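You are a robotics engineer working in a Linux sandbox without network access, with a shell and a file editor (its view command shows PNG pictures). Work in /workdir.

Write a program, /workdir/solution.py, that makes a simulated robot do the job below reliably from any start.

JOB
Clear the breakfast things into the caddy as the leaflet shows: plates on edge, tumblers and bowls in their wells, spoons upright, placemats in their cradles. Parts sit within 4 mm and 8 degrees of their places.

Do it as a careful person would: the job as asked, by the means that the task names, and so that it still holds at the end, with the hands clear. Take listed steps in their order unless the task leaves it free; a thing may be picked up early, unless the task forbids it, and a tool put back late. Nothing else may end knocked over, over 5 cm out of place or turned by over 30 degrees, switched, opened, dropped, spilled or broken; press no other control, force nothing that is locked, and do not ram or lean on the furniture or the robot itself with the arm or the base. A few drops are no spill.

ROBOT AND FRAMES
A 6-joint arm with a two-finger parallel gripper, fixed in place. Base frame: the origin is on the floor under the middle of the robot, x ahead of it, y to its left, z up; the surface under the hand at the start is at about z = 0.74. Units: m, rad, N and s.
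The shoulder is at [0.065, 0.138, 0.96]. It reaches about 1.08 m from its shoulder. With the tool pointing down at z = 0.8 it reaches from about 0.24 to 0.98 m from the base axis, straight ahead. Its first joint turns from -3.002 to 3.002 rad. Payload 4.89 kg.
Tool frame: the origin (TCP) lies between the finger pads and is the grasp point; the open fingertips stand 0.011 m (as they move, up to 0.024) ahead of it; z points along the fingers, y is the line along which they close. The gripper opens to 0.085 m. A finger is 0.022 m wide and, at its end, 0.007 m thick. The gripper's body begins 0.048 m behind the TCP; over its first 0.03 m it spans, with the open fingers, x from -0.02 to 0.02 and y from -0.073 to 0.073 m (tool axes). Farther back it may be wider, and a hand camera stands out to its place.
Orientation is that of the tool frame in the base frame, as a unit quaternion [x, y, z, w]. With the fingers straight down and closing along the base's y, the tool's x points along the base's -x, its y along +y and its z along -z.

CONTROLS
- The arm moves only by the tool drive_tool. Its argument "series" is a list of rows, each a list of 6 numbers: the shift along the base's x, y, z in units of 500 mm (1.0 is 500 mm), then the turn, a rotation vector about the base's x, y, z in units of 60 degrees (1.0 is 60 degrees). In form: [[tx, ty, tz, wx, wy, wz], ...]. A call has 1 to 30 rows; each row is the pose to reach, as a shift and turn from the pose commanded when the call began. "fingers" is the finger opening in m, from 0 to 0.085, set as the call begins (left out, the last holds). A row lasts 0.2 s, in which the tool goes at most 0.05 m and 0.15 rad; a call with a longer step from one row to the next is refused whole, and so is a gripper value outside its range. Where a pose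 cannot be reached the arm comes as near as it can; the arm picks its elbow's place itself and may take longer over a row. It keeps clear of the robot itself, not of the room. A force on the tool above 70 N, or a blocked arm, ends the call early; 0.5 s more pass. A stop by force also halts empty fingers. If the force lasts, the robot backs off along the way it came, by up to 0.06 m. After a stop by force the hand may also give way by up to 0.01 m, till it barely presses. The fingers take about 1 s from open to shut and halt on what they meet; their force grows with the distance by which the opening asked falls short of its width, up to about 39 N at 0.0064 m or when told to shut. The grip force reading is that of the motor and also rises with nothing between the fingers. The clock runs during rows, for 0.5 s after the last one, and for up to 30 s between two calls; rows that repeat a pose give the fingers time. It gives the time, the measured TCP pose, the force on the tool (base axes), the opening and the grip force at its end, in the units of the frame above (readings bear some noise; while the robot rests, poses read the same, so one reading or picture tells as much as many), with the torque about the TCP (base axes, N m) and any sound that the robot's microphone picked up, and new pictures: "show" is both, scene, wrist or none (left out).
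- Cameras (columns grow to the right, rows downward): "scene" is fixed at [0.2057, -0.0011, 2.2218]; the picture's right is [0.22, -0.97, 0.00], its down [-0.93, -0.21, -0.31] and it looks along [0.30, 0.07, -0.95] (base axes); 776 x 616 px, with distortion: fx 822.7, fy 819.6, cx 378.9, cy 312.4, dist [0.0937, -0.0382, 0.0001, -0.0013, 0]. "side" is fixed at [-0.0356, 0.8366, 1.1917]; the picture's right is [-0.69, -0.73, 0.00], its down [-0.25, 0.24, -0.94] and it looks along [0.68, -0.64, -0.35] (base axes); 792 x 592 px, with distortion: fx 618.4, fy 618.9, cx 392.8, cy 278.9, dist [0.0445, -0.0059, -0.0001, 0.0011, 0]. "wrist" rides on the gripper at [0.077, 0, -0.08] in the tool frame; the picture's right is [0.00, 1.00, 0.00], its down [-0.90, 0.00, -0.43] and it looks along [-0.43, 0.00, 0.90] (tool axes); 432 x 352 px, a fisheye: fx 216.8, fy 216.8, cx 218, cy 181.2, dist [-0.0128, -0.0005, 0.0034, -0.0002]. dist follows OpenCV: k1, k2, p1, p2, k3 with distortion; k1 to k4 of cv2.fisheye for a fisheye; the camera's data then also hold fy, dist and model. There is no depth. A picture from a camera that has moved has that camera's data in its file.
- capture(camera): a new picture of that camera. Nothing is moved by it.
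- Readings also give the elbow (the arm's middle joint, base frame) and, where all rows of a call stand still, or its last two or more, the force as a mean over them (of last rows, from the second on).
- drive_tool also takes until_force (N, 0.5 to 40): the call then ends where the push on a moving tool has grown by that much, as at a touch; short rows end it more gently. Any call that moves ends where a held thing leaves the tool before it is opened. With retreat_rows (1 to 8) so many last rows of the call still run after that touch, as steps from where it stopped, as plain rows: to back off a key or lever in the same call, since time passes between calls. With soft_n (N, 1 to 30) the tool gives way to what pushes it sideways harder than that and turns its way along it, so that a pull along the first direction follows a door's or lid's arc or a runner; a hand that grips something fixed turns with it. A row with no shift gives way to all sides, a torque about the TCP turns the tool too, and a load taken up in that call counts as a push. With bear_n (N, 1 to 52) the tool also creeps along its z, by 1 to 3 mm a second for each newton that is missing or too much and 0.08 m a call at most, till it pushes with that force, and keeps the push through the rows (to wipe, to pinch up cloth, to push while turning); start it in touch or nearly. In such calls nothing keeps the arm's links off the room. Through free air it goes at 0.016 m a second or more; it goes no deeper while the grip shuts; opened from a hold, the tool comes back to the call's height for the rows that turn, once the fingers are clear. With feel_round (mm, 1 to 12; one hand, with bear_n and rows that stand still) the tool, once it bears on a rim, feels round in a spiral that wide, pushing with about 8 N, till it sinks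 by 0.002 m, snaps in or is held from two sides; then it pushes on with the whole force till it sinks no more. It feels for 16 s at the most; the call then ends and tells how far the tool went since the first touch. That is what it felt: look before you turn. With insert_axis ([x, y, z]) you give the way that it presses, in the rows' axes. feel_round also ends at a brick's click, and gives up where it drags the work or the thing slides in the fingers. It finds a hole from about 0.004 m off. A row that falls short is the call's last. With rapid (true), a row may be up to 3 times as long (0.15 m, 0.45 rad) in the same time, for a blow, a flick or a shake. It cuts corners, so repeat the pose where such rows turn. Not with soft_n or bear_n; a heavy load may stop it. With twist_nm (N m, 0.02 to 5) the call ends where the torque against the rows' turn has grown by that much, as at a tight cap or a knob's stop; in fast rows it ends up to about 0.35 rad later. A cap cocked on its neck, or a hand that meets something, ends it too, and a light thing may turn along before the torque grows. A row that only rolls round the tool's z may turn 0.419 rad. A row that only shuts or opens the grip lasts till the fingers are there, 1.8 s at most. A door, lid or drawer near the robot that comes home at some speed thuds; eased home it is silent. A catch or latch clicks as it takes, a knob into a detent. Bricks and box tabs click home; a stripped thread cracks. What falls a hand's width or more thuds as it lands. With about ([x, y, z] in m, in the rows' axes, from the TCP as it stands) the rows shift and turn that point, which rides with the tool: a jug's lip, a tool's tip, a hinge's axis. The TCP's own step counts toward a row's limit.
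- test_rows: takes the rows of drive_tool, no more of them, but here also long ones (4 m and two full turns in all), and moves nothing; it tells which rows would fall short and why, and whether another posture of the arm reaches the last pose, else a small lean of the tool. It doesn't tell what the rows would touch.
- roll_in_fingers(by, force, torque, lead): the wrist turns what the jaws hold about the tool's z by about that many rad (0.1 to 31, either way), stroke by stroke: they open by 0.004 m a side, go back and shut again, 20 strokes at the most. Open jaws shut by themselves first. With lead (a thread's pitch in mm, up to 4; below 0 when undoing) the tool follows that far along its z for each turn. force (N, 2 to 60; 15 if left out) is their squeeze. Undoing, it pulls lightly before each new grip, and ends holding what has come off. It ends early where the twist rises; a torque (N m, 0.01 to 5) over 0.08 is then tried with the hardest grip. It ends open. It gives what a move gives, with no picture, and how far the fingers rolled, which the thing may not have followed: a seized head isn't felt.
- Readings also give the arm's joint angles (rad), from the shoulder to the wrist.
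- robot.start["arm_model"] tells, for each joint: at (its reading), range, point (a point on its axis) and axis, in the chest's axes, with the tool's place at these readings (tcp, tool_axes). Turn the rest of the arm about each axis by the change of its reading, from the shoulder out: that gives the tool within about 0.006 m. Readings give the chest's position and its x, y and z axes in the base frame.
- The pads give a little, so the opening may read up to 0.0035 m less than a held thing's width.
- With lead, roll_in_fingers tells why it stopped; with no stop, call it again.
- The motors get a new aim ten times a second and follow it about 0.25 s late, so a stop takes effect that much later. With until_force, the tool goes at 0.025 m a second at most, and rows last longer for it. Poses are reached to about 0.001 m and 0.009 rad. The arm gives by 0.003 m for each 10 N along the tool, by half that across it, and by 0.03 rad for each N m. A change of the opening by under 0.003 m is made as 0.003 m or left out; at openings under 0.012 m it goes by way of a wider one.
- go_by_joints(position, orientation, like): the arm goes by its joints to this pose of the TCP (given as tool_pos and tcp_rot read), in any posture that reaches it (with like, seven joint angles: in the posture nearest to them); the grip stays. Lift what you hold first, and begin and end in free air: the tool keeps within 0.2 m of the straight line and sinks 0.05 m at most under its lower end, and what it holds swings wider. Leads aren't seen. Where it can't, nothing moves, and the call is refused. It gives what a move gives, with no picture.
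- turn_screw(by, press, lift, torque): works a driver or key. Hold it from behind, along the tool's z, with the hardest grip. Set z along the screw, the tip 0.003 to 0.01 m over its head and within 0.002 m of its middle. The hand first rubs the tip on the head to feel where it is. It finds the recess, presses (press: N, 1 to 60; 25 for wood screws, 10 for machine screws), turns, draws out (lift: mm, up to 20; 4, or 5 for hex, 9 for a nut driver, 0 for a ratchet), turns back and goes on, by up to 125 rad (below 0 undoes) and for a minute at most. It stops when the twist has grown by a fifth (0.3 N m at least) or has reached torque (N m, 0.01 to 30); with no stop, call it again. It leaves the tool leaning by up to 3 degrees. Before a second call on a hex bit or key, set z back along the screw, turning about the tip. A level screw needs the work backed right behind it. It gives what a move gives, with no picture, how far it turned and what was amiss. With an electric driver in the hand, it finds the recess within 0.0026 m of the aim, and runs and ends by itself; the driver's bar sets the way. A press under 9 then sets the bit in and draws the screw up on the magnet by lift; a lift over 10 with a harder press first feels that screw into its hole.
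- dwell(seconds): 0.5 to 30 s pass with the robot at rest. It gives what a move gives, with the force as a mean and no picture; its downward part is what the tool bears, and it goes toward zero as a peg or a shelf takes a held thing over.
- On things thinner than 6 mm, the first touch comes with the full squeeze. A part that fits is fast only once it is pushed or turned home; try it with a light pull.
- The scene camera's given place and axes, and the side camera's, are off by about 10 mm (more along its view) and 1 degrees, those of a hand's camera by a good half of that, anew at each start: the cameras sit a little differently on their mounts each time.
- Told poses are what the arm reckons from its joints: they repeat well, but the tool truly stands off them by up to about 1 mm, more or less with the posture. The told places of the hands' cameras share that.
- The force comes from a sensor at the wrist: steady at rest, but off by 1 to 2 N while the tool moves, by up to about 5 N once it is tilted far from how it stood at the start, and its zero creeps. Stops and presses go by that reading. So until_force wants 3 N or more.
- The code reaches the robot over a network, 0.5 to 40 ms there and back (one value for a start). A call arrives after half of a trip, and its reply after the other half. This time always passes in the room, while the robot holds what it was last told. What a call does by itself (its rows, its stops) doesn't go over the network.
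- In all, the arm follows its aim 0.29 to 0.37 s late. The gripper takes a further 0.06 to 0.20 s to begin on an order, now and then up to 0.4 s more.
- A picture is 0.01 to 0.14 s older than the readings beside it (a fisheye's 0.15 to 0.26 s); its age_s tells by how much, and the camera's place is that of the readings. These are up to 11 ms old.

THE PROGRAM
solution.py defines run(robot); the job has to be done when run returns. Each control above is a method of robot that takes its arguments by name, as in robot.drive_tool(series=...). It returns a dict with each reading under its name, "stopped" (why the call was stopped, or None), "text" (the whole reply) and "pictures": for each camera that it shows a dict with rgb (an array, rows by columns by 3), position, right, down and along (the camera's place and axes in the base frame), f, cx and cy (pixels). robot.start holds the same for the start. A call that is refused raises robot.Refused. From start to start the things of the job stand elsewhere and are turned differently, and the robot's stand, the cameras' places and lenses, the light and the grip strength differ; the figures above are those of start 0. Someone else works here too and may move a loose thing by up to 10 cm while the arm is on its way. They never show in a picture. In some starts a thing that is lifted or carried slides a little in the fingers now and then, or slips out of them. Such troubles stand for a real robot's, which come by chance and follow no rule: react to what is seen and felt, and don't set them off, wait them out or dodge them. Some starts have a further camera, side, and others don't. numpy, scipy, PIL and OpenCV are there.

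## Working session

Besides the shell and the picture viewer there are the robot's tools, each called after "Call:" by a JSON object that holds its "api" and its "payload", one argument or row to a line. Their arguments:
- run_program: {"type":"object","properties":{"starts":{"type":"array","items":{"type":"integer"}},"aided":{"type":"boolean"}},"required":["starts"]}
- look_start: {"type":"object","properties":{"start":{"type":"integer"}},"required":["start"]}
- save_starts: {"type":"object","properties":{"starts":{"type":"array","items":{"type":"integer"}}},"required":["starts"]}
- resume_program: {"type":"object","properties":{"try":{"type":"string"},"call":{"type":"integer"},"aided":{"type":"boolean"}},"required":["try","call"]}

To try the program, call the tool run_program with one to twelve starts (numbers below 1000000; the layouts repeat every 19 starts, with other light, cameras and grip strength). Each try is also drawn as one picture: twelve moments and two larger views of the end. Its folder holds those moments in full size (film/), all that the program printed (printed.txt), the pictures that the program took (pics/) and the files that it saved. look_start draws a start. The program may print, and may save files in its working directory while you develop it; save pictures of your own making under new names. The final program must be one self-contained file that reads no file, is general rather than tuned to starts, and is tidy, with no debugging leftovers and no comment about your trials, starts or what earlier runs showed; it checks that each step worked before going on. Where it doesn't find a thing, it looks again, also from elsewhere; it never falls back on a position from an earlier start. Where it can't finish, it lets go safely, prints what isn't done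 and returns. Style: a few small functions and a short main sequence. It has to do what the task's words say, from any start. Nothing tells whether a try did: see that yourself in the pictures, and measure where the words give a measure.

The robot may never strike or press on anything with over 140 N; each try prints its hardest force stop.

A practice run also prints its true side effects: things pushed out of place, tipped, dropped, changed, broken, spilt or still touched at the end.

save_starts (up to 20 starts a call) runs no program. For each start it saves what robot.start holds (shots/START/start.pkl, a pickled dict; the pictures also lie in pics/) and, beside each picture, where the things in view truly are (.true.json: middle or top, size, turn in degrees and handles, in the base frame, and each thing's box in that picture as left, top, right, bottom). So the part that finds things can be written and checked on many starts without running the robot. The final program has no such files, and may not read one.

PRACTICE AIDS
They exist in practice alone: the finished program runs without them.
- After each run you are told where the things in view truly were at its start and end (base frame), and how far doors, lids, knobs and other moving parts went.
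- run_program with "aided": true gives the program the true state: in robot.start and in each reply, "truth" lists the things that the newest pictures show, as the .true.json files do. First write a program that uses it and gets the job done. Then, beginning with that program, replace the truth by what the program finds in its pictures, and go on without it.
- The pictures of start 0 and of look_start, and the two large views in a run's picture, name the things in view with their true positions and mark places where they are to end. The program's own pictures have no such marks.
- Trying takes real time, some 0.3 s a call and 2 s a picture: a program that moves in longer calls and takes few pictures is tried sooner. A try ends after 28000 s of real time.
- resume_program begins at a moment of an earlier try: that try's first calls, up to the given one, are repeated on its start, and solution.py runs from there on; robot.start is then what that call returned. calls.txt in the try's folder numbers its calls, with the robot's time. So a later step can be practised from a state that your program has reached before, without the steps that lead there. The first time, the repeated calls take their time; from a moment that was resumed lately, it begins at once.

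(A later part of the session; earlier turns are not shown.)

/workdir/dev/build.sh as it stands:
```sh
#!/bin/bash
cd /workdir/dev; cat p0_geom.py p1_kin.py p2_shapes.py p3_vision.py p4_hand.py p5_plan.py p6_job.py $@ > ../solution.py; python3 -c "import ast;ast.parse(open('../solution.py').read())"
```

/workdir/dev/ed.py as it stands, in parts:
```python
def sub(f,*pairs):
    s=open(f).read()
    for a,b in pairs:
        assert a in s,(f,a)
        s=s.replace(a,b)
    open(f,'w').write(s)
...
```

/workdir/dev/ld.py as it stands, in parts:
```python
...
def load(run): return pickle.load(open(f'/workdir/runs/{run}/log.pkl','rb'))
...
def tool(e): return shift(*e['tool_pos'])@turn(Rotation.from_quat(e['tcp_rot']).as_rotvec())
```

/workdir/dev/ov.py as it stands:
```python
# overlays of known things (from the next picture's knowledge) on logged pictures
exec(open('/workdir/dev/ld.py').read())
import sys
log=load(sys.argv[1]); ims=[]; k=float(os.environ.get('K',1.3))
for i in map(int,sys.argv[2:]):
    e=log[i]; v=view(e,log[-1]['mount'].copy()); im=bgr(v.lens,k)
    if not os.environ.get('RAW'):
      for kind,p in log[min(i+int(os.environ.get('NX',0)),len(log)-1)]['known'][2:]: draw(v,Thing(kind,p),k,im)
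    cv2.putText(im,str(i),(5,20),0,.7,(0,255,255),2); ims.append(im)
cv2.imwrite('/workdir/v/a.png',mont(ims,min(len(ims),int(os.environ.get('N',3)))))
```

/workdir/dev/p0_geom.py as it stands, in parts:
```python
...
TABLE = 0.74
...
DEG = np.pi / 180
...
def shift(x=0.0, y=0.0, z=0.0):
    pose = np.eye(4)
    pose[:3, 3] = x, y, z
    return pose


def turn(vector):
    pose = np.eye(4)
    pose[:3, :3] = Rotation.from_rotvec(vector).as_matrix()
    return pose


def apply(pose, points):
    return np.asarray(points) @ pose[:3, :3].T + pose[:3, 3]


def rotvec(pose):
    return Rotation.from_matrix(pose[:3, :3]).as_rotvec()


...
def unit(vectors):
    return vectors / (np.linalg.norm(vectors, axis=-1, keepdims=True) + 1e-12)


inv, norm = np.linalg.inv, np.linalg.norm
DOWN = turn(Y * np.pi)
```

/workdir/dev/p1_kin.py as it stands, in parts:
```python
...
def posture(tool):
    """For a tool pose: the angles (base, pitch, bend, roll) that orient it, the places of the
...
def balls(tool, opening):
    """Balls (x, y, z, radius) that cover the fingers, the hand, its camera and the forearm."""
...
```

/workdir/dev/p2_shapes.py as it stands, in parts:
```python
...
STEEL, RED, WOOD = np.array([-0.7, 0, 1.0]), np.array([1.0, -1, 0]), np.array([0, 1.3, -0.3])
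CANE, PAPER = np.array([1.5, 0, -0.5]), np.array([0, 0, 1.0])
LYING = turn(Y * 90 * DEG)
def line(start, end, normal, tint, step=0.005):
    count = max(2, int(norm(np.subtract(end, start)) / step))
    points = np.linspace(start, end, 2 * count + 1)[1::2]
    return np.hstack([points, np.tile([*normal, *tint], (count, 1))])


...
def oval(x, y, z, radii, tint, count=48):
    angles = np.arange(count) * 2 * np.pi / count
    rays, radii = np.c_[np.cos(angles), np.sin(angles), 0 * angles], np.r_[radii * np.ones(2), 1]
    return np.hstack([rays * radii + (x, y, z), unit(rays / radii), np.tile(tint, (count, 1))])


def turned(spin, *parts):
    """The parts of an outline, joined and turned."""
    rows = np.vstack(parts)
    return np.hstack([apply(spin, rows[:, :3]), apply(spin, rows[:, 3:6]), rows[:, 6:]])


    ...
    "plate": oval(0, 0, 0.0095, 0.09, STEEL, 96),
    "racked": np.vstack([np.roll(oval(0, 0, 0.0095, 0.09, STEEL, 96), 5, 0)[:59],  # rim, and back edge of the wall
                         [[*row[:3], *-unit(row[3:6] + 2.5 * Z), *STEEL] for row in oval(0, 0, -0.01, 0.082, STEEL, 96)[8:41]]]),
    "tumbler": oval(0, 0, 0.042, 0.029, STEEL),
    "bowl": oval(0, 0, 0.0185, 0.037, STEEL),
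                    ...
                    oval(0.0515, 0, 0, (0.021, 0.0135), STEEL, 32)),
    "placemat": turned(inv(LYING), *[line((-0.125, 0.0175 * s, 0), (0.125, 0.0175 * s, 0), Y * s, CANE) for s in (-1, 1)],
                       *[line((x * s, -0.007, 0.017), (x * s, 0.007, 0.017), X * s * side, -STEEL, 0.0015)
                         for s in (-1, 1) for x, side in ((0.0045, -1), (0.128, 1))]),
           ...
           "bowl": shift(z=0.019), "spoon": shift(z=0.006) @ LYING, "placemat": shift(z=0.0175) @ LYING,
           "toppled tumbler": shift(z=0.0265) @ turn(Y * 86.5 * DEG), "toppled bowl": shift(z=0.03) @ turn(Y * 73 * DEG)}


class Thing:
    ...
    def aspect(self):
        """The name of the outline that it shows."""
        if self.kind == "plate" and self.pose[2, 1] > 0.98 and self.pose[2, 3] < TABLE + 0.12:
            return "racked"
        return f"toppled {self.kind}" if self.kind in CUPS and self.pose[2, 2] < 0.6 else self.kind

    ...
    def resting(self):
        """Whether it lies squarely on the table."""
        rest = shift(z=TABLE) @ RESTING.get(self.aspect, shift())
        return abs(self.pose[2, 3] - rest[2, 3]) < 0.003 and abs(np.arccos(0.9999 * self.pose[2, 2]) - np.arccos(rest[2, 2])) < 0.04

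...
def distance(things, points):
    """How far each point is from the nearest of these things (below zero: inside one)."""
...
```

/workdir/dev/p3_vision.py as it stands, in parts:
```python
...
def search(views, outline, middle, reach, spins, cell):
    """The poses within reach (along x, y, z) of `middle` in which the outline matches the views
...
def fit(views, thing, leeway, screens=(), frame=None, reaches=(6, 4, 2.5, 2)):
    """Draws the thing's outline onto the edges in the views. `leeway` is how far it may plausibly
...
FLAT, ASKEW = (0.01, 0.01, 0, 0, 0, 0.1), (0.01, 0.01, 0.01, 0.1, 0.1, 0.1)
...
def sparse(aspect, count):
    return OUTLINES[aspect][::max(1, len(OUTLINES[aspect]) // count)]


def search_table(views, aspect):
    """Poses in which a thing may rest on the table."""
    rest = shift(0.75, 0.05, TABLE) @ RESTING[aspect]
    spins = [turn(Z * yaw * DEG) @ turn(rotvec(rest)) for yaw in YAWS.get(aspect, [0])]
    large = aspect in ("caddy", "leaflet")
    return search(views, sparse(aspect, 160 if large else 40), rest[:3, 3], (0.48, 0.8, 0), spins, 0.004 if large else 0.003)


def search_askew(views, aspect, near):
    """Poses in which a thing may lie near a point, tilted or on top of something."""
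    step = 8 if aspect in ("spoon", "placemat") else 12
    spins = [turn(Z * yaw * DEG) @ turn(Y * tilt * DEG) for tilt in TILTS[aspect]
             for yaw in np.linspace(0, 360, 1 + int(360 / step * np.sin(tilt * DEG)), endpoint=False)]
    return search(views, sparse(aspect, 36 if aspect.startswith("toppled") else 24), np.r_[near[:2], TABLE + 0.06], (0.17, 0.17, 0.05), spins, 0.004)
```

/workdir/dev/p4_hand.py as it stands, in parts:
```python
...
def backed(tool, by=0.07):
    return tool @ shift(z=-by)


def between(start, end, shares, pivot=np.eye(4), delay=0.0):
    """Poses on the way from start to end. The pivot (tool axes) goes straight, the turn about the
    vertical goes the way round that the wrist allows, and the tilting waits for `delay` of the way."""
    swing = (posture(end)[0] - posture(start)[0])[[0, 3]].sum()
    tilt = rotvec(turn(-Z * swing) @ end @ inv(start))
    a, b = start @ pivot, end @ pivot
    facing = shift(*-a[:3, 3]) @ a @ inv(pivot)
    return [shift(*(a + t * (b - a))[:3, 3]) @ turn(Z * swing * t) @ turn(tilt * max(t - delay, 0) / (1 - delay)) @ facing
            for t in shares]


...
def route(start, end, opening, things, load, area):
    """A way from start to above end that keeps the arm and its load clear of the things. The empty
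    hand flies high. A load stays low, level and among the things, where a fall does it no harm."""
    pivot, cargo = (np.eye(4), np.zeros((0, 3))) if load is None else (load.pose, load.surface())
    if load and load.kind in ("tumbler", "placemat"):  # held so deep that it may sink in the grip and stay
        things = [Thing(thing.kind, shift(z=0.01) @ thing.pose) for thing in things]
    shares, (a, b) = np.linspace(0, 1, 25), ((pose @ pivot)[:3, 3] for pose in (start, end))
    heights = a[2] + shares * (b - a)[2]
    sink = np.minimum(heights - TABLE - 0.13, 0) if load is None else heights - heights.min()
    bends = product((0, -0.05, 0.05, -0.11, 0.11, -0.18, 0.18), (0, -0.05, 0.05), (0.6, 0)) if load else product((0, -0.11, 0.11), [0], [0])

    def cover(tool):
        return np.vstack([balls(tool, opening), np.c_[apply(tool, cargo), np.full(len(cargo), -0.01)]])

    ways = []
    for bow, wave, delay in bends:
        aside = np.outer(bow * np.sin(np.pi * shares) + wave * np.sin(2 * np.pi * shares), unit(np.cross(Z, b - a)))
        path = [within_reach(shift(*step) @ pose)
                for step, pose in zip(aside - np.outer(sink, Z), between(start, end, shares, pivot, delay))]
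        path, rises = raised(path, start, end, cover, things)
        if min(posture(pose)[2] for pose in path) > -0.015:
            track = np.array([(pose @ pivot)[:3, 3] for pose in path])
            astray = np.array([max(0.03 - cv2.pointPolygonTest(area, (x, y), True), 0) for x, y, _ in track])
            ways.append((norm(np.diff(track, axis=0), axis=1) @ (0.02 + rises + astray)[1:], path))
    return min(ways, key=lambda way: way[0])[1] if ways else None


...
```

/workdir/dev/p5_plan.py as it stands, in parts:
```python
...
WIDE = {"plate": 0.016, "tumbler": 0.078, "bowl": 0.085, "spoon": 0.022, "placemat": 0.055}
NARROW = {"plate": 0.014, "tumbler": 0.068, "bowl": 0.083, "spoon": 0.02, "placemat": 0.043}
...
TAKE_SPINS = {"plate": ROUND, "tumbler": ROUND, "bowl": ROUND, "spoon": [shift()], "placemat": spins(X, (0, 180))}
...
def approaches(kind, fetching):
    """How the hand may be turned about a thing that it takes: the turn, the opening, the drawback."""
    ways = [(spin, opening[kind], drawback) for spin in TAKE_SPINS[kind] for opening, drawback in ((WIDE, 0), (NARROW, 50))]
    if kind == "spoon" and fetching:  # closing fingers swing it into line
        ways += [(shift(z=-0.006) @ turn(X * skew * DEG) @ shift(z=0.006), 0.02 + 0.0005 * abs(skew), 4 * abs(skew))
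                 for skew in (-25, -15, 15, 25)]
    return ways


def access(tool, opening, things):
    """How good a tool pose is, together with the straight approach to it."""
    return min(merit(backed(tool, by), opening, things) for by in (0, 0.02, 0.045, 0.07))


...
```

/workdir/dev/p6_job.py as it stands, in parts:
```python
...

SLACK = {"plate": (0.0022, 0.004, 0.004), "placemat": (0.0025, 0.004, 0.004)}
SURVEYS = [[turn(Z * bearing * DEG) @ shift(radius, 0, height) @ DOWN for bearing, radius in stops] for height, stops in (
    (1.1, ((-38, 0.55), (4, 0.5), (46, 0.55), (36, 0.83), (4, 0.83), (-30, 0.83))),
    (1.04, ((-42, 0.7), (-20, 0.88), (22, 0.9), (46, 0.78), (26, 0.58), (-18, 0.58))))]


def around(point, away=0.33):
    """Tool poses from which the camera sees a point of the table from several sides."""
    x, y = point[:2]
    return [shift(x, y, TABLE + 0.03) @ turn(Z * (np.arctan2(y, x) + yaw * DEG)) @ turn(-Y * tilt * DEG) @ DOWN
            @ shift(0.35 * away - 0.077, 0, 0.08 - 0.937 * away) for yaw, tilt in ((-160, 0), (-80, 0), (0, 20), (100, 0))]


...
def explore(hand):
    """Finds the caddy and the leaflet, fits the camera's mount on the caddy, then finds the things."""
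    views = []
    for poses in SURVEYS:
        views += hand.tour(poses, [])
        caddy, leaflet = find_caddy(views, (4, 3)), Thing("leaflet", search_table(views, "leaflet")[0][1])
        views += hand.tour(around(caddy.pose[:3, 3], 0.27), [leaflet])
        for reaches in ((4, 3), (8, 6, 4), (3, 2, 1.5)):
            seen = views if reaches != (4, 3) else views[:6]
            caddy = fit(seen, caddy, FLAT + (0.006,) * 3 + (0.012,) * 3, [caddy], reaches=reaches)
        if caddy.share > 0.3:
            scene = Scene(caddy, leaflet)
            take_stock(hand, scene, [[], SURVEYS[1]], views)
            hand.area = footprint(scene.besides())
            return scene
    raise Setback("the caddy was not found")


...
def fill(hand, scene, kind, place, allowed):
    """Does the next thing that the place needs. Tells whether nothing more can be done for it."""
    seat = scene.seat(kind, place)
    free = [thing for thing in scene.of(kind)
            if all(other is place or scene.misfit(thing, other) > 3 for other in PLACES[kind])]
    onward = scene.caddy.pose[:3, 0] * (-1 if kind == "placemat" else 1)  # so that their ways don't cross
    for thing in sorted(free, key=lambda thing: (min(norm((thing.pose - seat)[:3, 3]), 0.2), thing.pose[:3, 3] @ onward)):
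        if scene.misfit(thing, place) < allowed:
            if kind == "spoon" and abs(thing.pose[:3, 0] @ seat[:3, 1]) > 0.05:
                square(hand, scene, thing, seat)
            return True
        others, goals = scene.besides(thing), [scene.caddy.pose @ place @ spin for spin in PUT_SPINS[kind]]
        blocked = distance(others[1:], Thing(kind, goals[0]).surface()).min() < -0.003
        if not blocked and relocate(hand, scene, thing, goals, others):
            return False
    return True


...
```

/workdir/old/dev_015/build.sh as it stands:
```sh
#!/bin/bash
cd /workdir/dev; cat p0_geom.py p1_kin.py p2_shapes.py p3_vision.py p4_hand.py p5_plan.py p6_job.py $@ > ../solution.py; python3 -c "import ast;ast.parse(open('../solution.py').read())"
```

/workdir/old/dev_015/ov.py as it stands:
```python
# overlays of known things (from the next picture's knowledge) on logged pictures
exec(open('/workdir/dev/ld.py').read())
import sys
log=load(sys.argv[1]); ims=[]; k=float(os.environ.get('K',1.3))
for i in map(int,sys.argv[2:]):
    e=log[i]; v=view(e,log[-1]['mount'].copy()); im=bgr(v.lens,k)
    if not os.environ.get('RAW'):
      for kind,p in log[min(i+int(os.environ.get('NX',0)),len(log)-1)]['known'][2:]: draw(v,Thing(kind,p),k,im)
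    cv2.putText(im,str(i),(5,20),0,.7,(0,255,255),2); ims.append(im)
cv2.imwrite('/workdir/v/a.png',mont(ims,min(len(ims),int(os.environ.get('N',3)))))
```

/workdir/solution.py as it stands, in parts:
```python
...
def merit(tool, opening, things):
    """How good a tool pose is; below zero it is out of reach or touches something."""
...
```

```bash
cd /workdir; sed -n 15,46p runs/020_start89/trace.txt | cut -c1-200; sed -n 26,34p runs/020_start89/calls.txt | cut -c1-250; cd dev; python3 - <<'E'
exec(open('/workdir/dev/ld.py').read())
log=load('020_start89')
for i,e in enumerate(log[:20]): print(i,e['n'],e['by'],e['tool_pos'],np.round(rotvec(tool(e)@inv(DOWN))/DEG),e['width'])
print([(k,p[:3,3]) for k,p in log[10]['known']])
print(log[10]['truth'])
E
```

```text
  fit update caddy n4 share 0.88 sight 3.19 moved [ 0.   0.1 -0. ] 0.0deg err [ 0.6 -1.   0. ]
  cand plate 0.97(0.92 s3.5 [0.681 0.365 0.75 ] t0) 0.88(0.83 s2.4 [ 0.674 -0.234  0.75 ] t0) 0.23(0.22 s1.2 [0.288 0.784 0.75 ] t0) 0.22(0.18 s1.4 [0.31  0.709 0.75 ] t0)
  cand tumbler 0.97(0.92 s2.0 [0.837 0.352 0.782] t0) 0.82(0.77 s2.1 [ 0.845 -0.324  0.782] t0) 0.39(0.51 s1.0 [0.358 0.732 0.782] t0) 0.32(0.27 s4.2 [0.915 0.169 0.783] t0) 0.31(0.52 s0.7 [0.307 0.80
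  cand bowl 1.04(0.99 s3.7 [0.957 0.169 0.759] t0) 0.92(0.87 s4.0 [ 0.84  -0.211  0.759] t0) 0.33(0.29 s1.5 [0.322 0.767 0.759] t0) 0.32(0.34 s1.2 [0.346 0.773 0.759] t0) 0.25(0.20 s3.3 [ 0.869 -0.323
  cand spoon 0.88(0.84 s1.5 [0.949 0.364 0.746] t89) 0.84(0.79 s3.9 [ 0.948 -0.203  0.746] t89) 0.72(0.67 s3.9 [ 0.942 -0.143  0.746] t89) 0.56(0.51 s1.9 [0.981 0.312 0.746] t89) 0.40(0.35 s3.3 [ 0.97
  cand placemat 0.69(0.64 s2.5 [ 0.767 -0.406  0.758] t89) 0.69(0.64 s2.5 [ 0.767 -0.406  0.757] t89) 0.69(0.64 s2.5 [ 0.768 -0.406  0.758] t89) 0.61(0.56 s2.3 [0.827 0.529 0.757] t90) 0.61(0.56 s2.3 
== bowl from [0.957 0.169 0.759] to [0.81  0.45  0.759] opening 0.085  t=48 cpu=29
    [pic 10 call 28 grasp]
  fit grasp bowl n1 share 1.00 sight 1.00 moved [-0.4 -0.  -0. ] 1.5deg err [ 1.7 -0.1  0. ]
    [call 30] stopped in row 19: the force on the tool changed by as much as was ask F=[-1.2, -1.4, 0.5] w=0.0853
  feel short 8.7 grasp
Looking again: the fingers did not get hold of the bowl
    [pic 11 call 37 tour]
    [pic 12 call 39 tour]
    [pic 13 call 41 tour]
    [pic 14 call 43 tour]
  fit update caddy n3 share 0.84 sight 2.02 moved [-0.  -0.1  0. ] 0.1deg err [-0.4 -0.9  0. ]
  fit update bowl n4 share 0.96 sight 4.00 moved [ 0.5 -0.  -0. ] 1.1deg err [ 1.2 -0.   0. ]
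  fit update tumbler n3 share 0.92 sight 2.77 moved [ 0.5 -0.6 -0. ] 1.9deg err [ 0.1  0.2 -0.5]
  fit update plate n2 share 1.00 sight 0.89 moved [ 0.4 -0.4 -0. ] 1.9deg err [-0.3  0.5  0. ]
  fit update spoon n2 share 0.78 sight 2.00 moved [-0.7  0.   0. ] 0.0deg err [ 1.5 -0.  -0. ]
== bowl from [0.957 0.169 0.759] to [0.84  0.45  0.759] opening 0.085  t=110 cpu=41
    [pic 15 call 48 grasp]
  fit grasp bowl n1 share 1.00 sight 1.00 moved [ 0.4  0.7 -0. ] 3.5deg err [ 0.8 -0.7  0. ]
    [pic 16 call 53 check_grip]
  fit check_grip bowl n1 share 0.85 sight 0.88 moved [ 1.3 -2.  -1.7] 0.5deg err [0.  0.2 0.7]
    [pic 17 call 55 check_grip]
  fit check_grip bowl n1 share 0.96 sight 0.88 moved [ 0.1  0.1 -0.3] 0.1deg err [-0.9  0.8  1.4]
    [pic 18 call 60 transfer]
  fit transfer bowl n1 share 0.98 sight 1.00 moved [-1.   1.5 -0. ] 5.6deg err [ 1.  -1.5  0. ]
  misfit 109.48 [-437.9   66.3  -11.8]
== plate from [0.681 0.365 0.75 ] to [0.863 0.156 0.842] opening 0.016  t=159 cpu=46
26 74.6 s drive_tool
27 76.1 s drive_tool
28 76.1 s capture
29 77.2 s drive_tool
30 81.5 s drive_tool
31 83.0 s drive_tool
32 84.5 s drive_tool
33 88.9 s drive_tool
34 90.4 s drive_tool
0 3 tour [0.4337, -0.3389, 1.1002] [  0.   0. -38.] 0.0853
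1 5 tour [0.498, 0.0351, 1.1003] [ 0. -0.  4.] 0.0853
2 7 tour [0.3819, 0.396, 1.0996] [-0.  0. 46.] 0.0853
3 9 tour [0.6724, 0.4873, 1.1001] [-0.  0. 36.] 0.0853
4 11 tour [0.828, 0.0578, 1.0997] [0. 0. 4.] 0.0853
5 13 tour [0.7182, -0.4148, 1.1003] [  0.  -0. -30.] 0.0853
6 16 tour [0.777, 0.0778, 0.9433] [   0.    0. -155.] 0.0853
7 18 tour [0.7569, 0.087, 0.9426] [ -0.   0. -75.] 0.0853
8 20 tour [0.6863, 0.0629, 0.9264] [  1. -20.   6.] 0.0853
9 22 tour [0.7662, 0.0537, 0.9432] [  0.   0. 105.] 0.0853
10 28 grasp [0.9492, 0.1546, 0.8513] [  6. -11.  60.] 0.0853
11 37 tour [0.9014, 0.1702, 0.9998] [   0.   -0. -150.] 0.0853
12 39 tour [0.8947, 0.194, 0.999] [  0.  -0. -70.] 0.0853
13 41 tour [0.8433, 0.1493, 0.9722] [  2. -20.  10.] 0.0853
14 43 tour [0.9101, 0.124, 0.9991] [ -0.  -0. 110.] 0.0853
15 48 grasp [0.9483, 0.1824, 0.8512] [ -6. -11. -57.] 0.0853
16 53 check_grip [0.9558, 0.171, 0.7936] [ -6. -11. -53.] 0.0736
17 55 check_grip [0.8375, 0.4529, 0.8202] [ -5. -11. -45.] 0.0736
18 60 transfer [0.8314, 0.4591, 0.8265] [ -5. -11. -44.] 0.0832
19 65 grasp [0.6287, 0.4712, 0.8347] [-22.  -5.  26.] 0.0164
[('caddy', array([0.76, 0.07, 0.74])), ('leaflet', array([ 1.11, -0.11,  0.74])), ('bowl', array([0.96, 0.17, 0.76])), ('tumbler', array([0.84, 0.35, 0.78])), ('plate', array([0.68, 0.36, 0.75])), ('bowl', array([ 0.84, -0.21,  0.76])), ('plate', array([ 0.67, -0.23,  0.75])), ('spoon', array([0.95, 0.36, 0.75])), ('spoon', array([ 0.95, -0.2 ,  0.75])), ('tumbler', array([ 0.84, -0.32,  0.78])), ('placemat', array([ 0.77, -0.41,  0.76])), ('placemat', array([0.83, 0.53, 0.76]))]
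[{'name': 'clearing caddy', 'centre': [0.758, 0.07, 0.784], 'size': [0.36, 0.265, 0.088], 'yaw': -90.0, 'tilt': 0, 'foot_top_z': [0.74, 0.828]}, {'name': 'breakfast plate', 'centre': [0.681, 0.365, 0.75], 'size': [0.18, 0.18, 0.02], 'yaw': -5.0, 'tilt': 0, 'foot_top_z': [0.74, 0.76]}, {'name': 'steel curry bowl', 'centre': [0.958, 0.169, 0.759], 'size': [0.074, 0.072, 0.038], 'yaw': 167.0, 'tilt': 0, 'foot_top_z': [0.74, 0.778]}, {'name': 'steel tumbler', 'centre': [0.838, 0.352, 0.782], 'size': [0.058, 0.057, 0.085], 'yaw': -114.0, 'tilt': 0, 'foot_top_z': [0.74, 0.825]}, {'name': 'breakfast spoon', 'centre': [0.95, 0.364, 0.746], 'size': [0.145, 0.027, 0.012], 'yaw': 123.0, 'tilt': 18, 'foot_top_z': [0.736, 0.756]}, {'name': 'rolled placemat', 'centre': [0.831, 0.529, 0.757], 'size': [0.28, 0.036, 0.036], 'yaw': 12.0, 'tilt': 15, 'foot_top_z': [0.735, 0.779]}, {'name': 'breakfast plate', 'centre': [0.675, -0.235, 0.75], 'size': [0.18, 0.18, 0.02], 'yaw': -20.0, 'tilt': 0, 'foot_top_z': [0.74, 0.76]}, {'name': 'steel curry bowl', 'centre': [0.841, -0.213, 0.759], 'size': [0.074, 0.072, 0.038], 'yaw': -91.0, 'tilt': 0, 'foot_top_z': [0.74, 0.778]}, {'name': 'steel tumbler', 'centre': [0.846, -0.325, 0.782], 'size': [0.058, 0.057, 0.085], 'yaw': -91.0, 'tilt': 0, 'foot_top_z': [0.74, 0.825]}, {'name': 'breakfast spoon', 'centre': [0.949, -0.204, 0.746], 'size': [0.145, 0.027, 0.012], 'yaw': -84.0, 'tilt': 18, 'foot_top_z': [0.736, 0.756]}, {'name': 'rolled placemat', 'centre': [0.769, -0.406, 0.757], 'size': [0.28, 0.036, 0.036], 'yaw': -2.0, 'tilt': 15, 'foot_top_z': [0.735, 0.779]}, {'name': 'leaflet', 'centre': [1.1, -0.105, 0.873], 'size': [0.42, 0.193, 0.265], 'yaw': -93.0, 'tilt': 0, 'foot_top_z': [0.74, 1.005]}]
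```

```bash
cd /workdir/dev; python3 - <<'E'
exec(open('/workdir/dev/ld.py').read())
np.set_printoptions(precision=3)
for run,i in (('020_start89',10),('020_start89',15)):
    log=load(run); e=log[i]; T=tool(e)@shift(z=0.07-0.0087*(i==10)); K=[Thing(k,p) for k,p in e['known']]
    B=balls(T,0.085); print(T[:3,3],posture(T)[0],posture(T)[2])
    for t in K:
        d=distance([t],B[:,:3])-B[:,3]; j=d.argmin()
        if d[j]<.04: print('  ',t.kind,j,round(1000*d[j],1),B[j], apply(inv(T),B[j,:3]))
    print('  cam in caddy',apply(inv(K[0].pose),apply(T,[0.077,0,-0.08])), 'tcp', apply(inv(K[0].pose),T[:3,3]))
E
python3 ov.py 020_start89 10 15 16
```

```text
[0.956 0.166 0.791] [-0.013 -0.103  0.181  1.048] 0.033148640086212544
   caddy 18 2.7 [0.903 0.188 0.826 0.017] [-0.     0.056 -0.035]
   leaflet 10 32.2 [1.001 0.131 0.826 0.017] [-0.    -0.057 -0.035]
   bowl 15 4.9 [0.915 0.184 0.784 0.005] [0.006 0.044 0.006]
  cam in caddy [-0.015  0.152  0.114] tcp [-0.094  0.198  0.051]
[0.956 0.17  0.783] [ 0.089 -0.099 -0.185 -1.08 ] 0.01814948094051727
   caddy 3 3.8 [0.901 0.256 0.851 0.026] [ 0.085  0.    -0.088]
   bowl 5 2.8 [0.923 0.14  0.778 0.005] [-0.006 -0.044  0.006]
  cam in caddy [-0.176  0.149  0.105] tcp [-0.099  0.199  0.043]
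```

View /workdir/runs/020_start89/film/02_76s.png

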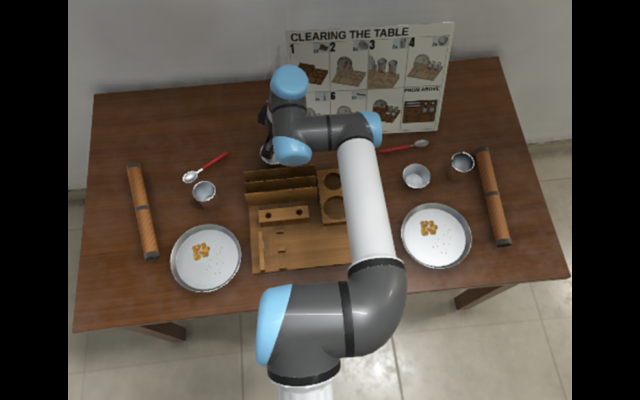

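```bash
cd /workdir/dev; mkdir -p ../old/dev_020; cp p?_*.py ../old/dev_020/; cat ed.py; cat t2.py; python3 -m pyflakes --version 2>&1 | head -1; python3 -m pycodestyle --version 2>&1 | head -1; ./build.sh; awk 'length>120{print FILENAME": "FNR": "length}' p?_*.py; for f in p?_*.py; do echo $f; tail -n 3 $f | cat -A | cut -c1-60; done
```

```text
def sub(f,*pairs):
    s=open(f).read()
    for a,b in pairs:
        assert a in s,(f,a)
        s=s.replace(a,b)
    open(f,'w').write(s)
def cut(f,start,end,new):
    s=open(f).read(); a=s.index(start); b=s.index(end,a) if end else len(s)
    open(f,'w').write(s[:a]+new+s[b:])
exec(open('/workdir/dev/ld.py').read())
import sys
def desc(plan,t):
    spin,op,grip,goal=plan; T=t.pose@spin@grip
    if t.kind=='spoon':
        g=LYING@grip; return 'l%d r%d s%d'%(np.degrees(np.arcsin(g[0,2]/np.hypot(g[0,2],g[2,2]))),np.degrees(np.arcsin(g[2,1])),np.degrees(norm(rotvec(spin))))
    return 'l%d'%round(np.degrees(np.arccos(np.clip(-T[2,2],-1,1))))+('n' if op<WIDE[t.kind] else '')
class H: pass
for s in map(int,sys.argv[1:]):
    caddy,leaf,things=layout(s); o=f'{s}: '; hand=H(); hand.area=footprint(things+[caddy,leaf]); T0=time.time()
    sc=Scene(caddy,leaf); sc.things=things
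    def transfer(hand,scene,t,spin,op,grip,goal):
        global o
        oth=scene.besides(t); g=min(clearance(balls(backed(t.pose@spin@grip,b),op),oth) for b in (0,.02,.045,.07)); g2=clearance(balls(shift(z=.005)@goal@grip,NARROW[t.kind]),oth)
        fetch=goal[2,3]<TABLE+RESTING[t.kind][2,3]+.002
        o+=' %s%s[%s%s]'%('F' if fetch else '',t.kind[:2] if t.kind!='placemat' else 'ma',desc((spin,op,grip,goal),t),' g%d/%d'%(min(g,.099)*1000,min(g2,.099)*1000) if min(g,g2)<.006 else '')
        if os.environ.get('ROUTE'):
            ld=Thing(t.kind,inv(grip)); p=route(shift(z=.011)@t.pose@spin@grip,shift(z=HOVER[t.kind])@goal@grip,WIDTH[t.kind],oth,ld,hand.area)
            if p is None: o+='NOROUTE'
        t.pose=goal@PLATE_LEAN if t.kind=='plate' else goal
    def square(hand,scene,sp,seat): sp.pose=seat
    fetch_awkward(hand,sc); o+=' |'
    for kind,pl in sc.unfilled(1):
        for _ in range(4):
            if fill(hand,sc,kind,pl,1): break
    print(o,'UNFILLED' if sc.unfilled(1) else '','%.0fs'%(time.time()-T0),flush=True)
python3.13: No module named pyflakes
python3.13: No module named pycodestyle
p2_shapes.py: 70: 129
p2_shapes.py: 75: 122
p2_shapes.py: 94: 121
p2_shapes.py: 112: 132
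p3_vision.py: 159: 125
p3_vision.py: 167: 149
p4_hand.py: 18: 122
p4_hand.py: 51: 140
p5_plan.py: 72: 124
p6_job.py: 4: 122
p6_job.py: 13: 123
p6_job.py: 301: 122
p0_geom.py
DOWN = turn(Y * np.pi)$
$
$
p1_kin.py
    return gap - 0.001 if gap < 0.001 else min(gap, 0.02) + 
$
$
p2_shapes.py
    return np.sqrt(np.maximum(a, 0) ** 2 + np.maximum(b, 0) 
$
$
p3_vision.py
    return search(views, sparse(aspect, 36 if aspect.startsw
$
$
p4_hand.py
        return views$
$
$
p5_plan.py
            if plan := choose(thing, list(islice(spots, coun
                return plan$
    return None$
p6_job.py
            break$
    for kind, _ in scene.unfilled(1.7):$
        print(f"Not done: a {kind} is not in its place")$
```

```bash
cd /workdir/dev; cat > tidy1.py <<'E'
from ed import *
s=open('p0_geom.py').read()
open('p0_geom.py','w').write('''"""Clears the breakfast things into the caddy in the leaflet's order: plates, tumblers, bowls,
spoons, placemats.

The hand camera finds the caddy and the things by their outlines. Each thing is then looked at
once more, grasped, carried low, set down by feel and checked in its place. After any setback
the robot looks again and goes on from what it finds. The main sequence is `run`, at the end.
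"""
'''+s)
sub('p2_shapes.py',
('''"racked": np.vstack([np.roll(oval(0, 0, 0.0095, 0.09, STEEL, 96), 5, 0)[:59],  # rim, and back edge of the wall
                         [[*row[:3], *-unit(row[3:6] + 2.5 * Z), *STEEL] for row in oval(0, 0, -0.01, 0.082, STEEL, 96)[8:41]]]),''',
'''"racked": np.vstack([np.roll(oval(0, 0, 0.0095, 0.09, STEEL, 96), 5, 0)[:59],  # rim, and back edge of the wall
                         [[*row[:3], *-unit(row[3:6] + 2.5 * Z), *STEEL]
                          for row in oval(0, 0, -0.01, 0.082, STEEL, 96)[8:41]]]),'''),
('''"placemat": turned(inv(LYING), *[line((-0.125, 0.0175 * s, 0), (0.125, 0.0175 * s, 0), Y * s, CANE) for s in (-1, 1)],''',
'''"placemat": turned(inv(LYING),
                       *[line((-0.125, 0.0175 * s, 0), (0.125, 0.0175 * s, 0), Y * s, CANE) for s in (-1, 1)],'''),
('''           "toppled tumbler": shift(z=0.0265) @ turn(Y * 86.5 * DEG), "toppled bowl"''',
'''           "toppled tumbler": shift(z=0.0265) @ turn(Y * 86.5 * DEG),
           "toppled bowl"'''),
('''        return abs(self.pose[2, 3] - rest[2, 3]) < 0.003 and abs(np.arccos(0.9999 * self.pose[2, 2]) - np.arccos(rest[2, 2])) < 0.04''',
'''        tilt = np.arccos(0.9999 * self.pose[2, 2]) - np.arccos(rest[2, 2])
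        return abs(self.pose[2, 3] - rest[2, 3]) < 0.003 and abs(tilt) < 0.04'''))
sub('p3_vision.py',
('''    large = aspect in ("caddy", "leaflet")
    return search(views, sparse(aspect, 160 if large else 40), rest[:3, 3], (0.48, 0.8, 0), spins, 0.004 if large else 0.003)''',
'''    count, cell = (160, 0.004) if aspect in ("caddy", "leaflet") else (40, 0.003)
    return search(views, sparse(aspect, count), rest[:3, 3], (0.48, 0.8, 0), spins, cell)'''),
('''    return search(views, sparse(aspect, 36 if aspect.startswith("toppled") else 24), np.r_[near[:2], TABLE + 0.06], (0.17, 0.17, 0.05), spins, 0.004)''',
'''    outline = sparse(aspect, 36 if aspect.startswith("toppled") else 24)
    return search(views, outline, np.r_[near[:2], TABLE + 0.06], (0.17, 0.17, 0.05), spins, 0.004)'''))
sub('p4_hand.py',
('''    return [shift(*(a + t * (b - a))[:3, 3]) @ turn(Z * swing * t) @ turn(tilt * max(t - delay, 0) / (1 - delay)) @ facing
            for t in shares]''',
'''    return [shift(*(a + t * (b - a))[:3, 3]) @ turn(Z * swing * t) @ turn(tilt * max(t - delay, 0) / (1 - delay))
            @ facing for t in shares]'''),
('''    bends = product((0, -0.05, 0.05, -0.11, 0.11, -0.18, 0.18), (0, -0.05, 0.05), (0.6, 0)) if load else product((0, -0.11, 0.11), [0], [0])
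''',
'''    bends = (product((0, -0.05, 0.05, -0.11, 0.11, -0.18, 0.18), (0, -0.05, 0.05), (0.6, 0)) if load
             else product((0, -0.11, 0.11), [0], [0]))
'''))
sub('p5_plan.py',
('''    return min(merit(backed(tool, by), opening, things) for by in (0, 0.02, 0.045, 0.07))''','''    return min(merit(backed(tool, by), opening, things) for by in (0, 0.02, 0.045, 0.07))'''),
('''    ways = [(spin, opening[kind], drawback) for spin in TAKE_SPINS[kind] for opening, drawback in ((WIDE, 0), (NARROW, 50))]''',
'''    ways = [(spin, opening[kind], drawback) for spin in TAKE_SPINS[kind]
            for opening, drawback in ((WIDE, 0), (NARROW, 50))]'''))
open('p5_plan.py','a').write('\n\n')
sub('p6_job.py',
('''SURVEYS = [[turn(Z * bearing * DEG) @ shift(radius, 0, height) @ DOWN for bearing, radius in stops] for height, stops in (
    (1.1, ((-38, 0.55), (4, 0.5), (46, 0.55), (36, 0.83), (4, 0.83), (-30, 0.83))),
    (1.04, ((-42, 0.7), (-20, 0.88), (22, 0.9), (46, 0.78), (26, 0.58), (-18, 0.58))))]
''','''SURVEYS = [[turn(Z * bearing * DEG) @ shift(radius, 0, height) @ DOWN for bearing, radius in stops]
           for height, stops in ((1.1, ((-38, 0.55), (4, 0.5), (46, 0.55), (36, 0.83), (4, 0.83), (-30, 0.83))),
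                                 (1.04, ((-42, 0.7), (-20, 0.88), (22, 0.9), (46, 0.78), (26, 0.58), (-18, 0.58))))]
'''),
('''            @ shift(0.35 * away - 0.077, 0, 0.08 - 0.937 * away) for yaw, tilt in ((-160, 0), (-80, 0), (0, 20), (100, 0))]''',
'''            @ shift(0.35 * away - 0.077, 0, 0.08 - 0.937 * away)
            for yaw, tilt in ((-160, 0), (-80, 0), (0, 20), (100, 0))]'''),
('''        for reaches in ((4, 3), (8, 6, 4), (3, 2, 1.5)):
            seen = views if reaches != (4, 3) else views[:6]
            caddy = fit(seen, caddy, FLAT + (0.006,) * 3 + (0.012,) * 3, [caddy], reaches=reaches)
''','''        for seen, reaches in ((views[:len(poses)], (4, 3)), (views, (8, 6, 4)), (views, (3, 2, 1.5))):
            caddy = fit(seen, caddy, FLAT + MOUNT, [caddy], reaches=reaches)
'''),
('''SLACK = {''','''MOUNT = (0.006, 0.006, 0.006, 0.012, 0.012, 0.012)  # how far the hand camera may be off its told place
SLACK = {'''),
('''    for thing in sorted(free, key=lambda thing: (min(norm((thing.pose - seat)[:3, 3]), 0.2), thing.pose[:3, 3] @ onward)):
''','''    free.sort(key=lambda thing: (min(norm((thing.pose - seat)[:3, 3]), 0.2), thing.pose[:3, 3] @ onward))
    for thing in free:
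'''))
E
python3 tidy1.py && ./build.sh && awk 'length>120{print FILENAME": "FNR": "length}' p?_*.py; cd ..; python3 - <<'E'
import ast,re,collections
s=open('solution.py').read(); t=ast.parse(s)
names=collections.Counter(re.findall(r'[A-Za-z_]\w*',s))
for n in ast.walk(t):
    if isinstance(n,(ast.FunctionDef,ast.ClassDef)) and names[n.name]<2: print('unused',n.name)
    if isinstance(n,ast.Name) and isinstance(n.ctx,ast.Store) and names[n.id]<2: print('once',n.id,n.lineno)
for f in ast.walk(t):
    if isinstance(f,ast.FunctionDef):
        st={n.id for n in ast.walk(f) if isinstance(n,ast.Name) and isinstance(n.ctx,ast.Store)}|{a.arg for a in f.args.args}
        ld={n.id for n in ast.walk(f) if isinstance(n,ast.Name) and isinstance(n.ctx,ast.Load)}
        u=st-ld-{'_','self'}
        if u: print(f.name,u)
print(len(s.split('\n')), re.findall(r'\n{4,}',s), re.findall(r'[^\n]\n\n?# ------',s))
E
grep -n "print\|open(\|import" solution.py; cd dev; OMP_NUM_THREADS=1 ROUTE=1 python3 t2.py 0 13
```

```text
1084 [] []
8:from functools import cache
9:from itertools import islice, product
11:import cv2
12:import numpy as np
13:from scipy.spatial.transform import Rotation
510:def footprint(things):
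863:            hand.area = footprint(scene.besides())
1059:            print(f"Looking again: {setback}")
1072:        print(f"Nothing is cleared away: {setback}")
1083:        print(f"Not done: a {kind} is not in its place")
0:  | pl[l22] pl[l22] tu[l0] tu[l0] bo[l24] bo[l0] sp[l-39 r0 s0] Fsp[l20 r0 s0] sp[l-39 r0 s0] ma[l15 g44/5] ma[l0 g45/5]  23s
13:  Fbo[l12 g2/18] | pl[l22] pl[l22] tu[l0] tu[l0] bo[l0] bo[l0] Fsp[l-52 r0 s14] sp[l-39 r0 s0] Fsp[l0 r10 s0] sp[l-39 r0 s0] ma[l15 g44/5] ma[l15 g44/5]  32s
```

Call:
{"api": "run_program", "payload": {
  "starts": [100,101,102,103,104,105]
}}

```text
start 100: the program ran to its end; ended at 646 s after 268 calls; force stops 0; side effects: none; picture: runs/021_start100/film.png
truly, at the start (base frame, m): clearing caddy middle [0.608, 0.12, 0.784], turned -90.0 degrees; breakfast plate middle [0.491, 0.422, 0.75], turned -7.0 degrees; steel curry bowl middle [0.852, 0.259, 0.759], turned 87.0 degrees; steel tumbler middle [0.692, 0.423, 0.782], turned -82.0 degrees; breakfast spoon middle [0.788, 0.44, 0.746], turned 119.0 degrees; rolled placemat middle [0.548, 0.598, 0.757], turned 3.0 degrees; breakfast plate middle [0.525, -0.185, 0.75], turned -20.0 degrees; steel curry bowl middle [0.692, -0.142, 0.759], turned -94.0 degrees; steel tumbler middle [0.692, -0.24, 0.782], turned -69.0 degrees; breakfast spoon middle [0.774, -0.204, 0.746], turned -95.0 degrees; rolled placemat middle [0.575, -0.349, 0.757], turned -1.0 degrees
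truly, at the end (base frame, m): clearing caddy middle [0.608, 0.12, 0.784], turned -90.0 degrees; breakfast plate middle [0.717, 0.206, 0.841], turned 81.0 degrees; steel curry bowl middle [0.624, 0.062, 0.771], turned 71.0 degrees; steel tumbler middle [0.703, 0.062, 0.794], turned -80.0 degrees; breakfast spoon middle [0.617, 0.245, 0.824], turned 9.0 degrees; rolled placemat middle [0.503, 0.121, 0.769], turned 90.0 degrees; breakfast plate middle [0.685, 0.205, 0.841], turned -94.0 degrees; steel curry bowl middle [0.625, -0.016, 0.771], turned -88.0 degrees; steel tumbler middle [0.701, -0.015, 0.794], turned -69.0 degrees; breakfast spoon middle [0.616, 0.166, 0.824], turned 1.0 degrees; rolled placemat middle [0.555, 0.121, 0.769], turned 90.0 degrees; leaflet middle [0.931, -0.026, 0.873], turned -86.0 degrees
Looking again: the plate has slipped out
Looking again: the spoon did not go in

start 101: the program ran to its end; ended at 671 s after 278 calls; force stops 0; side effects: none; picture: runs/021_start101/film.png
truly, at the start (base frame, m): clearing caddy middle [0.7, -0.016, 0.784], turned -89.0 degrees; breakfast plate middle [0.597, 0.28, 0.75], turned -2.0 degrees; steel curry bowl middle [0.749, 0.226, 0.759], turned -102.0 degrees; steel tumbler middle [1.008, 0.216, 0.782], turned -84.0 degrees; breakfast spoon middle [0.884, 0.285, 0.746], turned 82.0 degrees; rolled placemat middle [0.715, 0.446, 0.757], turned 3.0 degrees; breakfast plate middle [0.625, -0.335, 0.75], turned -20.0 degrees; steel curry bowl middle [0.899, -0.052, 0.759], turned 80.0 degrees; steel tumbler middle [0.793, -0.363, 0.782], turned -100.0 degrees; breakfast spoon middle [0.869, -0.308, 0.746], turned -95.0 degrees; rolled placemat middle [0.662, -0.514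, 0.757], turned -4.0 degrees
truly, at the end (base frame, m): clearing caddy middle [0.7, -0.016, 0.784], turned -89.0 degrees; breakfast plate middle [0.809, 0.07, 0.841], turned -78.0 degrees; steel curry bowl middle [0.718, -0.153, 0.771], turned -129.0 degrees; steel tumbler middle [0.795, -0.072, 0.794], turned -24.0 degrees; breakfast spoon middle [0.707, 0.108, 0.824], turned 9.0 degrees; rolled placemat middle [0.595, -0.016, 0.769], turned 91.0 degrees; breakfast plate middle [0.777, 0.069, 0.841], turned -87.0 degrees; steel curry bowl middle [0.717, -0.072, 0.771], turned 124.0 degrees; steel tumbler middle [0.795, -0.151, 0.794], turned -100.0 degrees; breakfast spoon middle [0.706, 0.029, 0.824], turned 5.0 degrees; rolled placemat middle [0.648, -0.016, 0.769], turned 90.0 degrees; leaflet middle [1.054, -0.19, 0.873], turned -90.0 degrees

start 102: the program ran to its end; ended at 688 s after 302 calls; force stops 0; side effects: none; picture: runs/021_start102/film.png
truly, at the start (base frame, m): clearing caddy middle [0.575, 0.179, 0.784], turned -93.0 degrees; breakfast plate middle [0.525, 0.475, 0.75], turned -90.0 degrees; steel curry bowl middle [0.678, 0.515, 0.759], turned 5.0 degrees; steel tumbler middle [0.849, 0.289, 0.782], turned -167.0 degrees; breakfast spoon middle [0.753, 0.395, 0.746], turned 89.0 degrees; rolled placemat middle [0.566, 0.618, 0.757], turned 3.0 degrees; breakfast plate middle [0.525, -0.135, 0.75], turned -20.0 degrees; steel curry bowl middle [0.688, -0.073, 0.759], turned -90.0 degrees; steel tumbler middle [0.689, -0.181, 0.782], turned -96.0 degrees; breakfast spoon middle [0.76, -0.065, 0.746], turned -91.0 degrees; rolled placemat middle [0.648, -0.334, 0.757], turned -9.0 degrees
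truly, at the end (base frame, m): clearing caddy middle [0.575, 0.179, 0.784], turned -93.0 degrees; breakfast plate middle [0.689, 0.256, 0.841], turned -92.0 degrees; steel curry bowl middle [0.587, 0.121, 0.771], turned 0.0 degrees; steel tumbler middle [0.665, 0.115, 0.794], turned -167.0 degrees; breakfast spoon middle [0.589, 0.302, 0.824], turned 6.0 degrees; rolled placemat middle [0.469, 0.185, 0.769], turned 87.0 degrees; breakfast plate middle [0.657, 0.258, 0.841], turned 82.0 degrees; steel curry bowl middle [0.584, 0.042, 0.771], turned -90.0 degrees; steel tumbler middle [0.659, 0.039, 0.794], turned -90.0 degrees; breakfast spoon middle [0.583, 0.223, 0.824], turned 3.0 degrees; rolled placemat middle [0.523, 0.185, 0.769], turned 86.0 degrees; leaflet middle [0.941, -0.077, 0.873], turned -99.0 degrees

start 103: the program ran to its end; ended at 609 s after 260 calls; force stops 0; side effects: none; picture: runs/021_start103/film.png
truly, at the start (base frame, m): clearing caddy middle [0.559, -0.029, 0.784], turned 15.0 degrees; breakfast plate middle [0.453, 0.27, 0.75], turned -95.0 degrees; steel curry bowl middle [0.609, 0.277, 0.759], turned -80.0 degrees; steel tumbler middle [0.85, 0.142, 0.782], turned 164.0 degrees; breakfast spoon middle [0.733, 0.297, 0.746], turned 71.0 degrees; rolled placemat middle [0.596, 0.412, 0.757], turned 1.0 degrees; breakfast plate middle [0.475, -0.335, 0.75], turned -20.0 degrees; steel curry bowl middle [0.642, -0.3, 0.759], turned -92.0 degrees; steel tumbler middle [0.498, -0.584, 0.782], turned 147.0 degrees; breakfast spoon middle [0.73, -0.325, 0.746], turned -80.0 degrees; rolled placemat middle [0.515, -0.486, 0.757], turned 1.0 degrees; leaflet middle [0.891, -0.156, 0.873], turned -93.0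 degrees
truly, at the end (base frame, m): clearing caddy middle [0.559, -0.029, 0.784], turned 15.0 degrees; breakfast plate middle [0.458, 0.025, 0.841], turned -160.0 degrees; steel curry bowl middle [0.686, 0.019, 0.771], turned -81.0 degrees; steel tumbler middle [0.667, 0.095, 0.794], turned 163.0 degrees; breakfast spoon middle [0.513, -0.032, 0.824], turned 107.0 degrees; rolled placemat middle [0.572, -0.081, 0.769], turned 14.0 degrees; breakfast plate middle [0.451, 0.056, 0.841], turned 15.0 degrees; steel curry bowl middle [0.61, 0.001, 0.771], turned -93.0 degrees; steel tumbler middle [0.591, 0.076, 0.794], turned 147.0 degrees; breakfast spoon middle [0.435, -0.053, 0.824], turned 110.0 degrees; rolled placemat middle [0.585, -0.131, 0.769], turned 14.0 degrees; leaflet middle [0.891, -0.156, 0.873], turned -93.0 degrees

start 104: the program ran to its end; ended at 643 s after 273 calls; force stops 0; side effects: none; picture: runs/021_start104/film.png
truly, at the start (base frame, m): clearing caddy middle [0.52, -0.022, 0.784], turned -87.0 degrees; breakfast plate middle [0.457, 0.274, 0.75], turned -90.0 degrees; steel curry bowl middle [0.608, 0.231, 0.759], turned -92.0 degrees; steel tumbler middle [0.458, 0.515, 0.782], turned -30.0 degrees; breakfast spoon middle [0.782, 0.23, 0.746], turned 105.0 degrees; rolled placemat middle [0.562, 0.406, 0.757], turned 1.0 degrees; breakfast plate middle [0.442, -0.337, 0.75], turned 173.0 degrees; steel curry bowl middle [0.634, -0.298, 0.759], turned -89.0 degrees; steel tumbler middle [0.521, -0.569, 0.782], turned -9.0 degrees; breakfast spoon middle [0.715, -0.343, 0.746], turned -82.0 degrees; rolled placemat middle [0.533, -0.49, 0.757], turned -2.0 degrees; leaflet middle [0.862, -0.247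, 0.873], turned -91.0 degrees
truly, at the end (base frame, m): clearing caddy middle [0.52, -0.022, 0.784], turned -87.0 degrees; breakfast plate middle [0.626, 0.068, 0.841], turned -88.0 degrees; steel curry bowl middle [0.538, -0.078, 0.771], turned -137.0 degrees; steel tumbler middle [0.616, -0.075, 0.794], turned -28.0 degrees; breakfast spoon middle [0.521, 0.102, 0.824], turned 12.0 degrees; rolled placemat middle [0.414, -0.027, 0.769], turned -87.0 degrees; breakfast plate middle [0.594, 0.066, 0.841], turned 95.0 degrees; steel curry bowl middle [0.543, -0.157, 0.771], turned -87.0 degrees; steel tumbler middle [0.621, -0.155, 0.794], turned -6.0 degrees; breakfast spoon middle [0.527, 0.023, 0.824], turned 86.0 degrees; rolled placemat middle [0.467, -0.025, 0.769], turned 93.0 degrees; leaflet middle [0.862, -0.247, 0.873], turned -91.0 degrees

start 105: the program ran to its end; ended at 598 s after 255 calls; force stops 0; side effects: none; picture: runs/021_start105/film.png
truly, at the start (base frame, m): clearing caddy middle [0.641, 0.075, 0.784], turned -88.0 degrees; breakfast plate middle [0.572, 0.372, 0.75], turned -95.0 degrees; steel curry bowl middle [0.687, 0.604, 0.759], turned 86.0 degrees; steel tumbler middle [0.897, 0.296, 0.782], turned 131.0 degrees; breakfast spoon middle [0.736, 0.37, 0.746], turned 94.0 degrees; rolled placemat middle [0.625, 0.512, 0.757], turned 0.0 degrees; breakfast plate middle [0.562, -0.225, 0.75], turned -93.0 degrees; steel curry bowl middle [0.735, -0.203, 0.759], turned -72.0 degrees; steel tumbler middle [0.74, -0.301, 0.782], turned -104.0 degrees; breakfast spoon middle [0.821, -0.234, 0.746], turned -93.0 degrees; rolled placemat middle [0.655, -0.407, 0.757], turned 6.0 degrees
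truly, at the end (base frame, m): clearing caddy middle [0.641, 0.075, 0.784], turned -88.0 degrees; breakfast plate middle [0.748, 0.162, 0.841], turned -89.0 degrees; steel curry bowl middle [0.66, 0.017, 0.771], turned 86.0 degrees; steel tumbler middle [0.739, 0.02, 0.794], turned 132.0 degrees; breakfast spoon middle [0.643, 0.199, 0.824], turned 11.0 degrees; rolled placemat middle [0.535, 0.07, 0.769], turned -88.0 degrees; breakfast plate middle [0.716, 0.163, 0.841], turned -90.0 degrees; steel curry bowl middle [0.663, -0.061, 0.771], turned -70.0 degrees; steel tumbler middle [0.74, -0.057, 0.794], turned -104.0 degrees; breakfast spoon middle [0.648, 0.12, 0.824], turned 7.0 degrees; rolled placemat middle [0.588, 0.072, 0.769], turned 92.0 degrees; leaflet middle [0.979, -0.156, 0.873], turned -90.0 degrees
```

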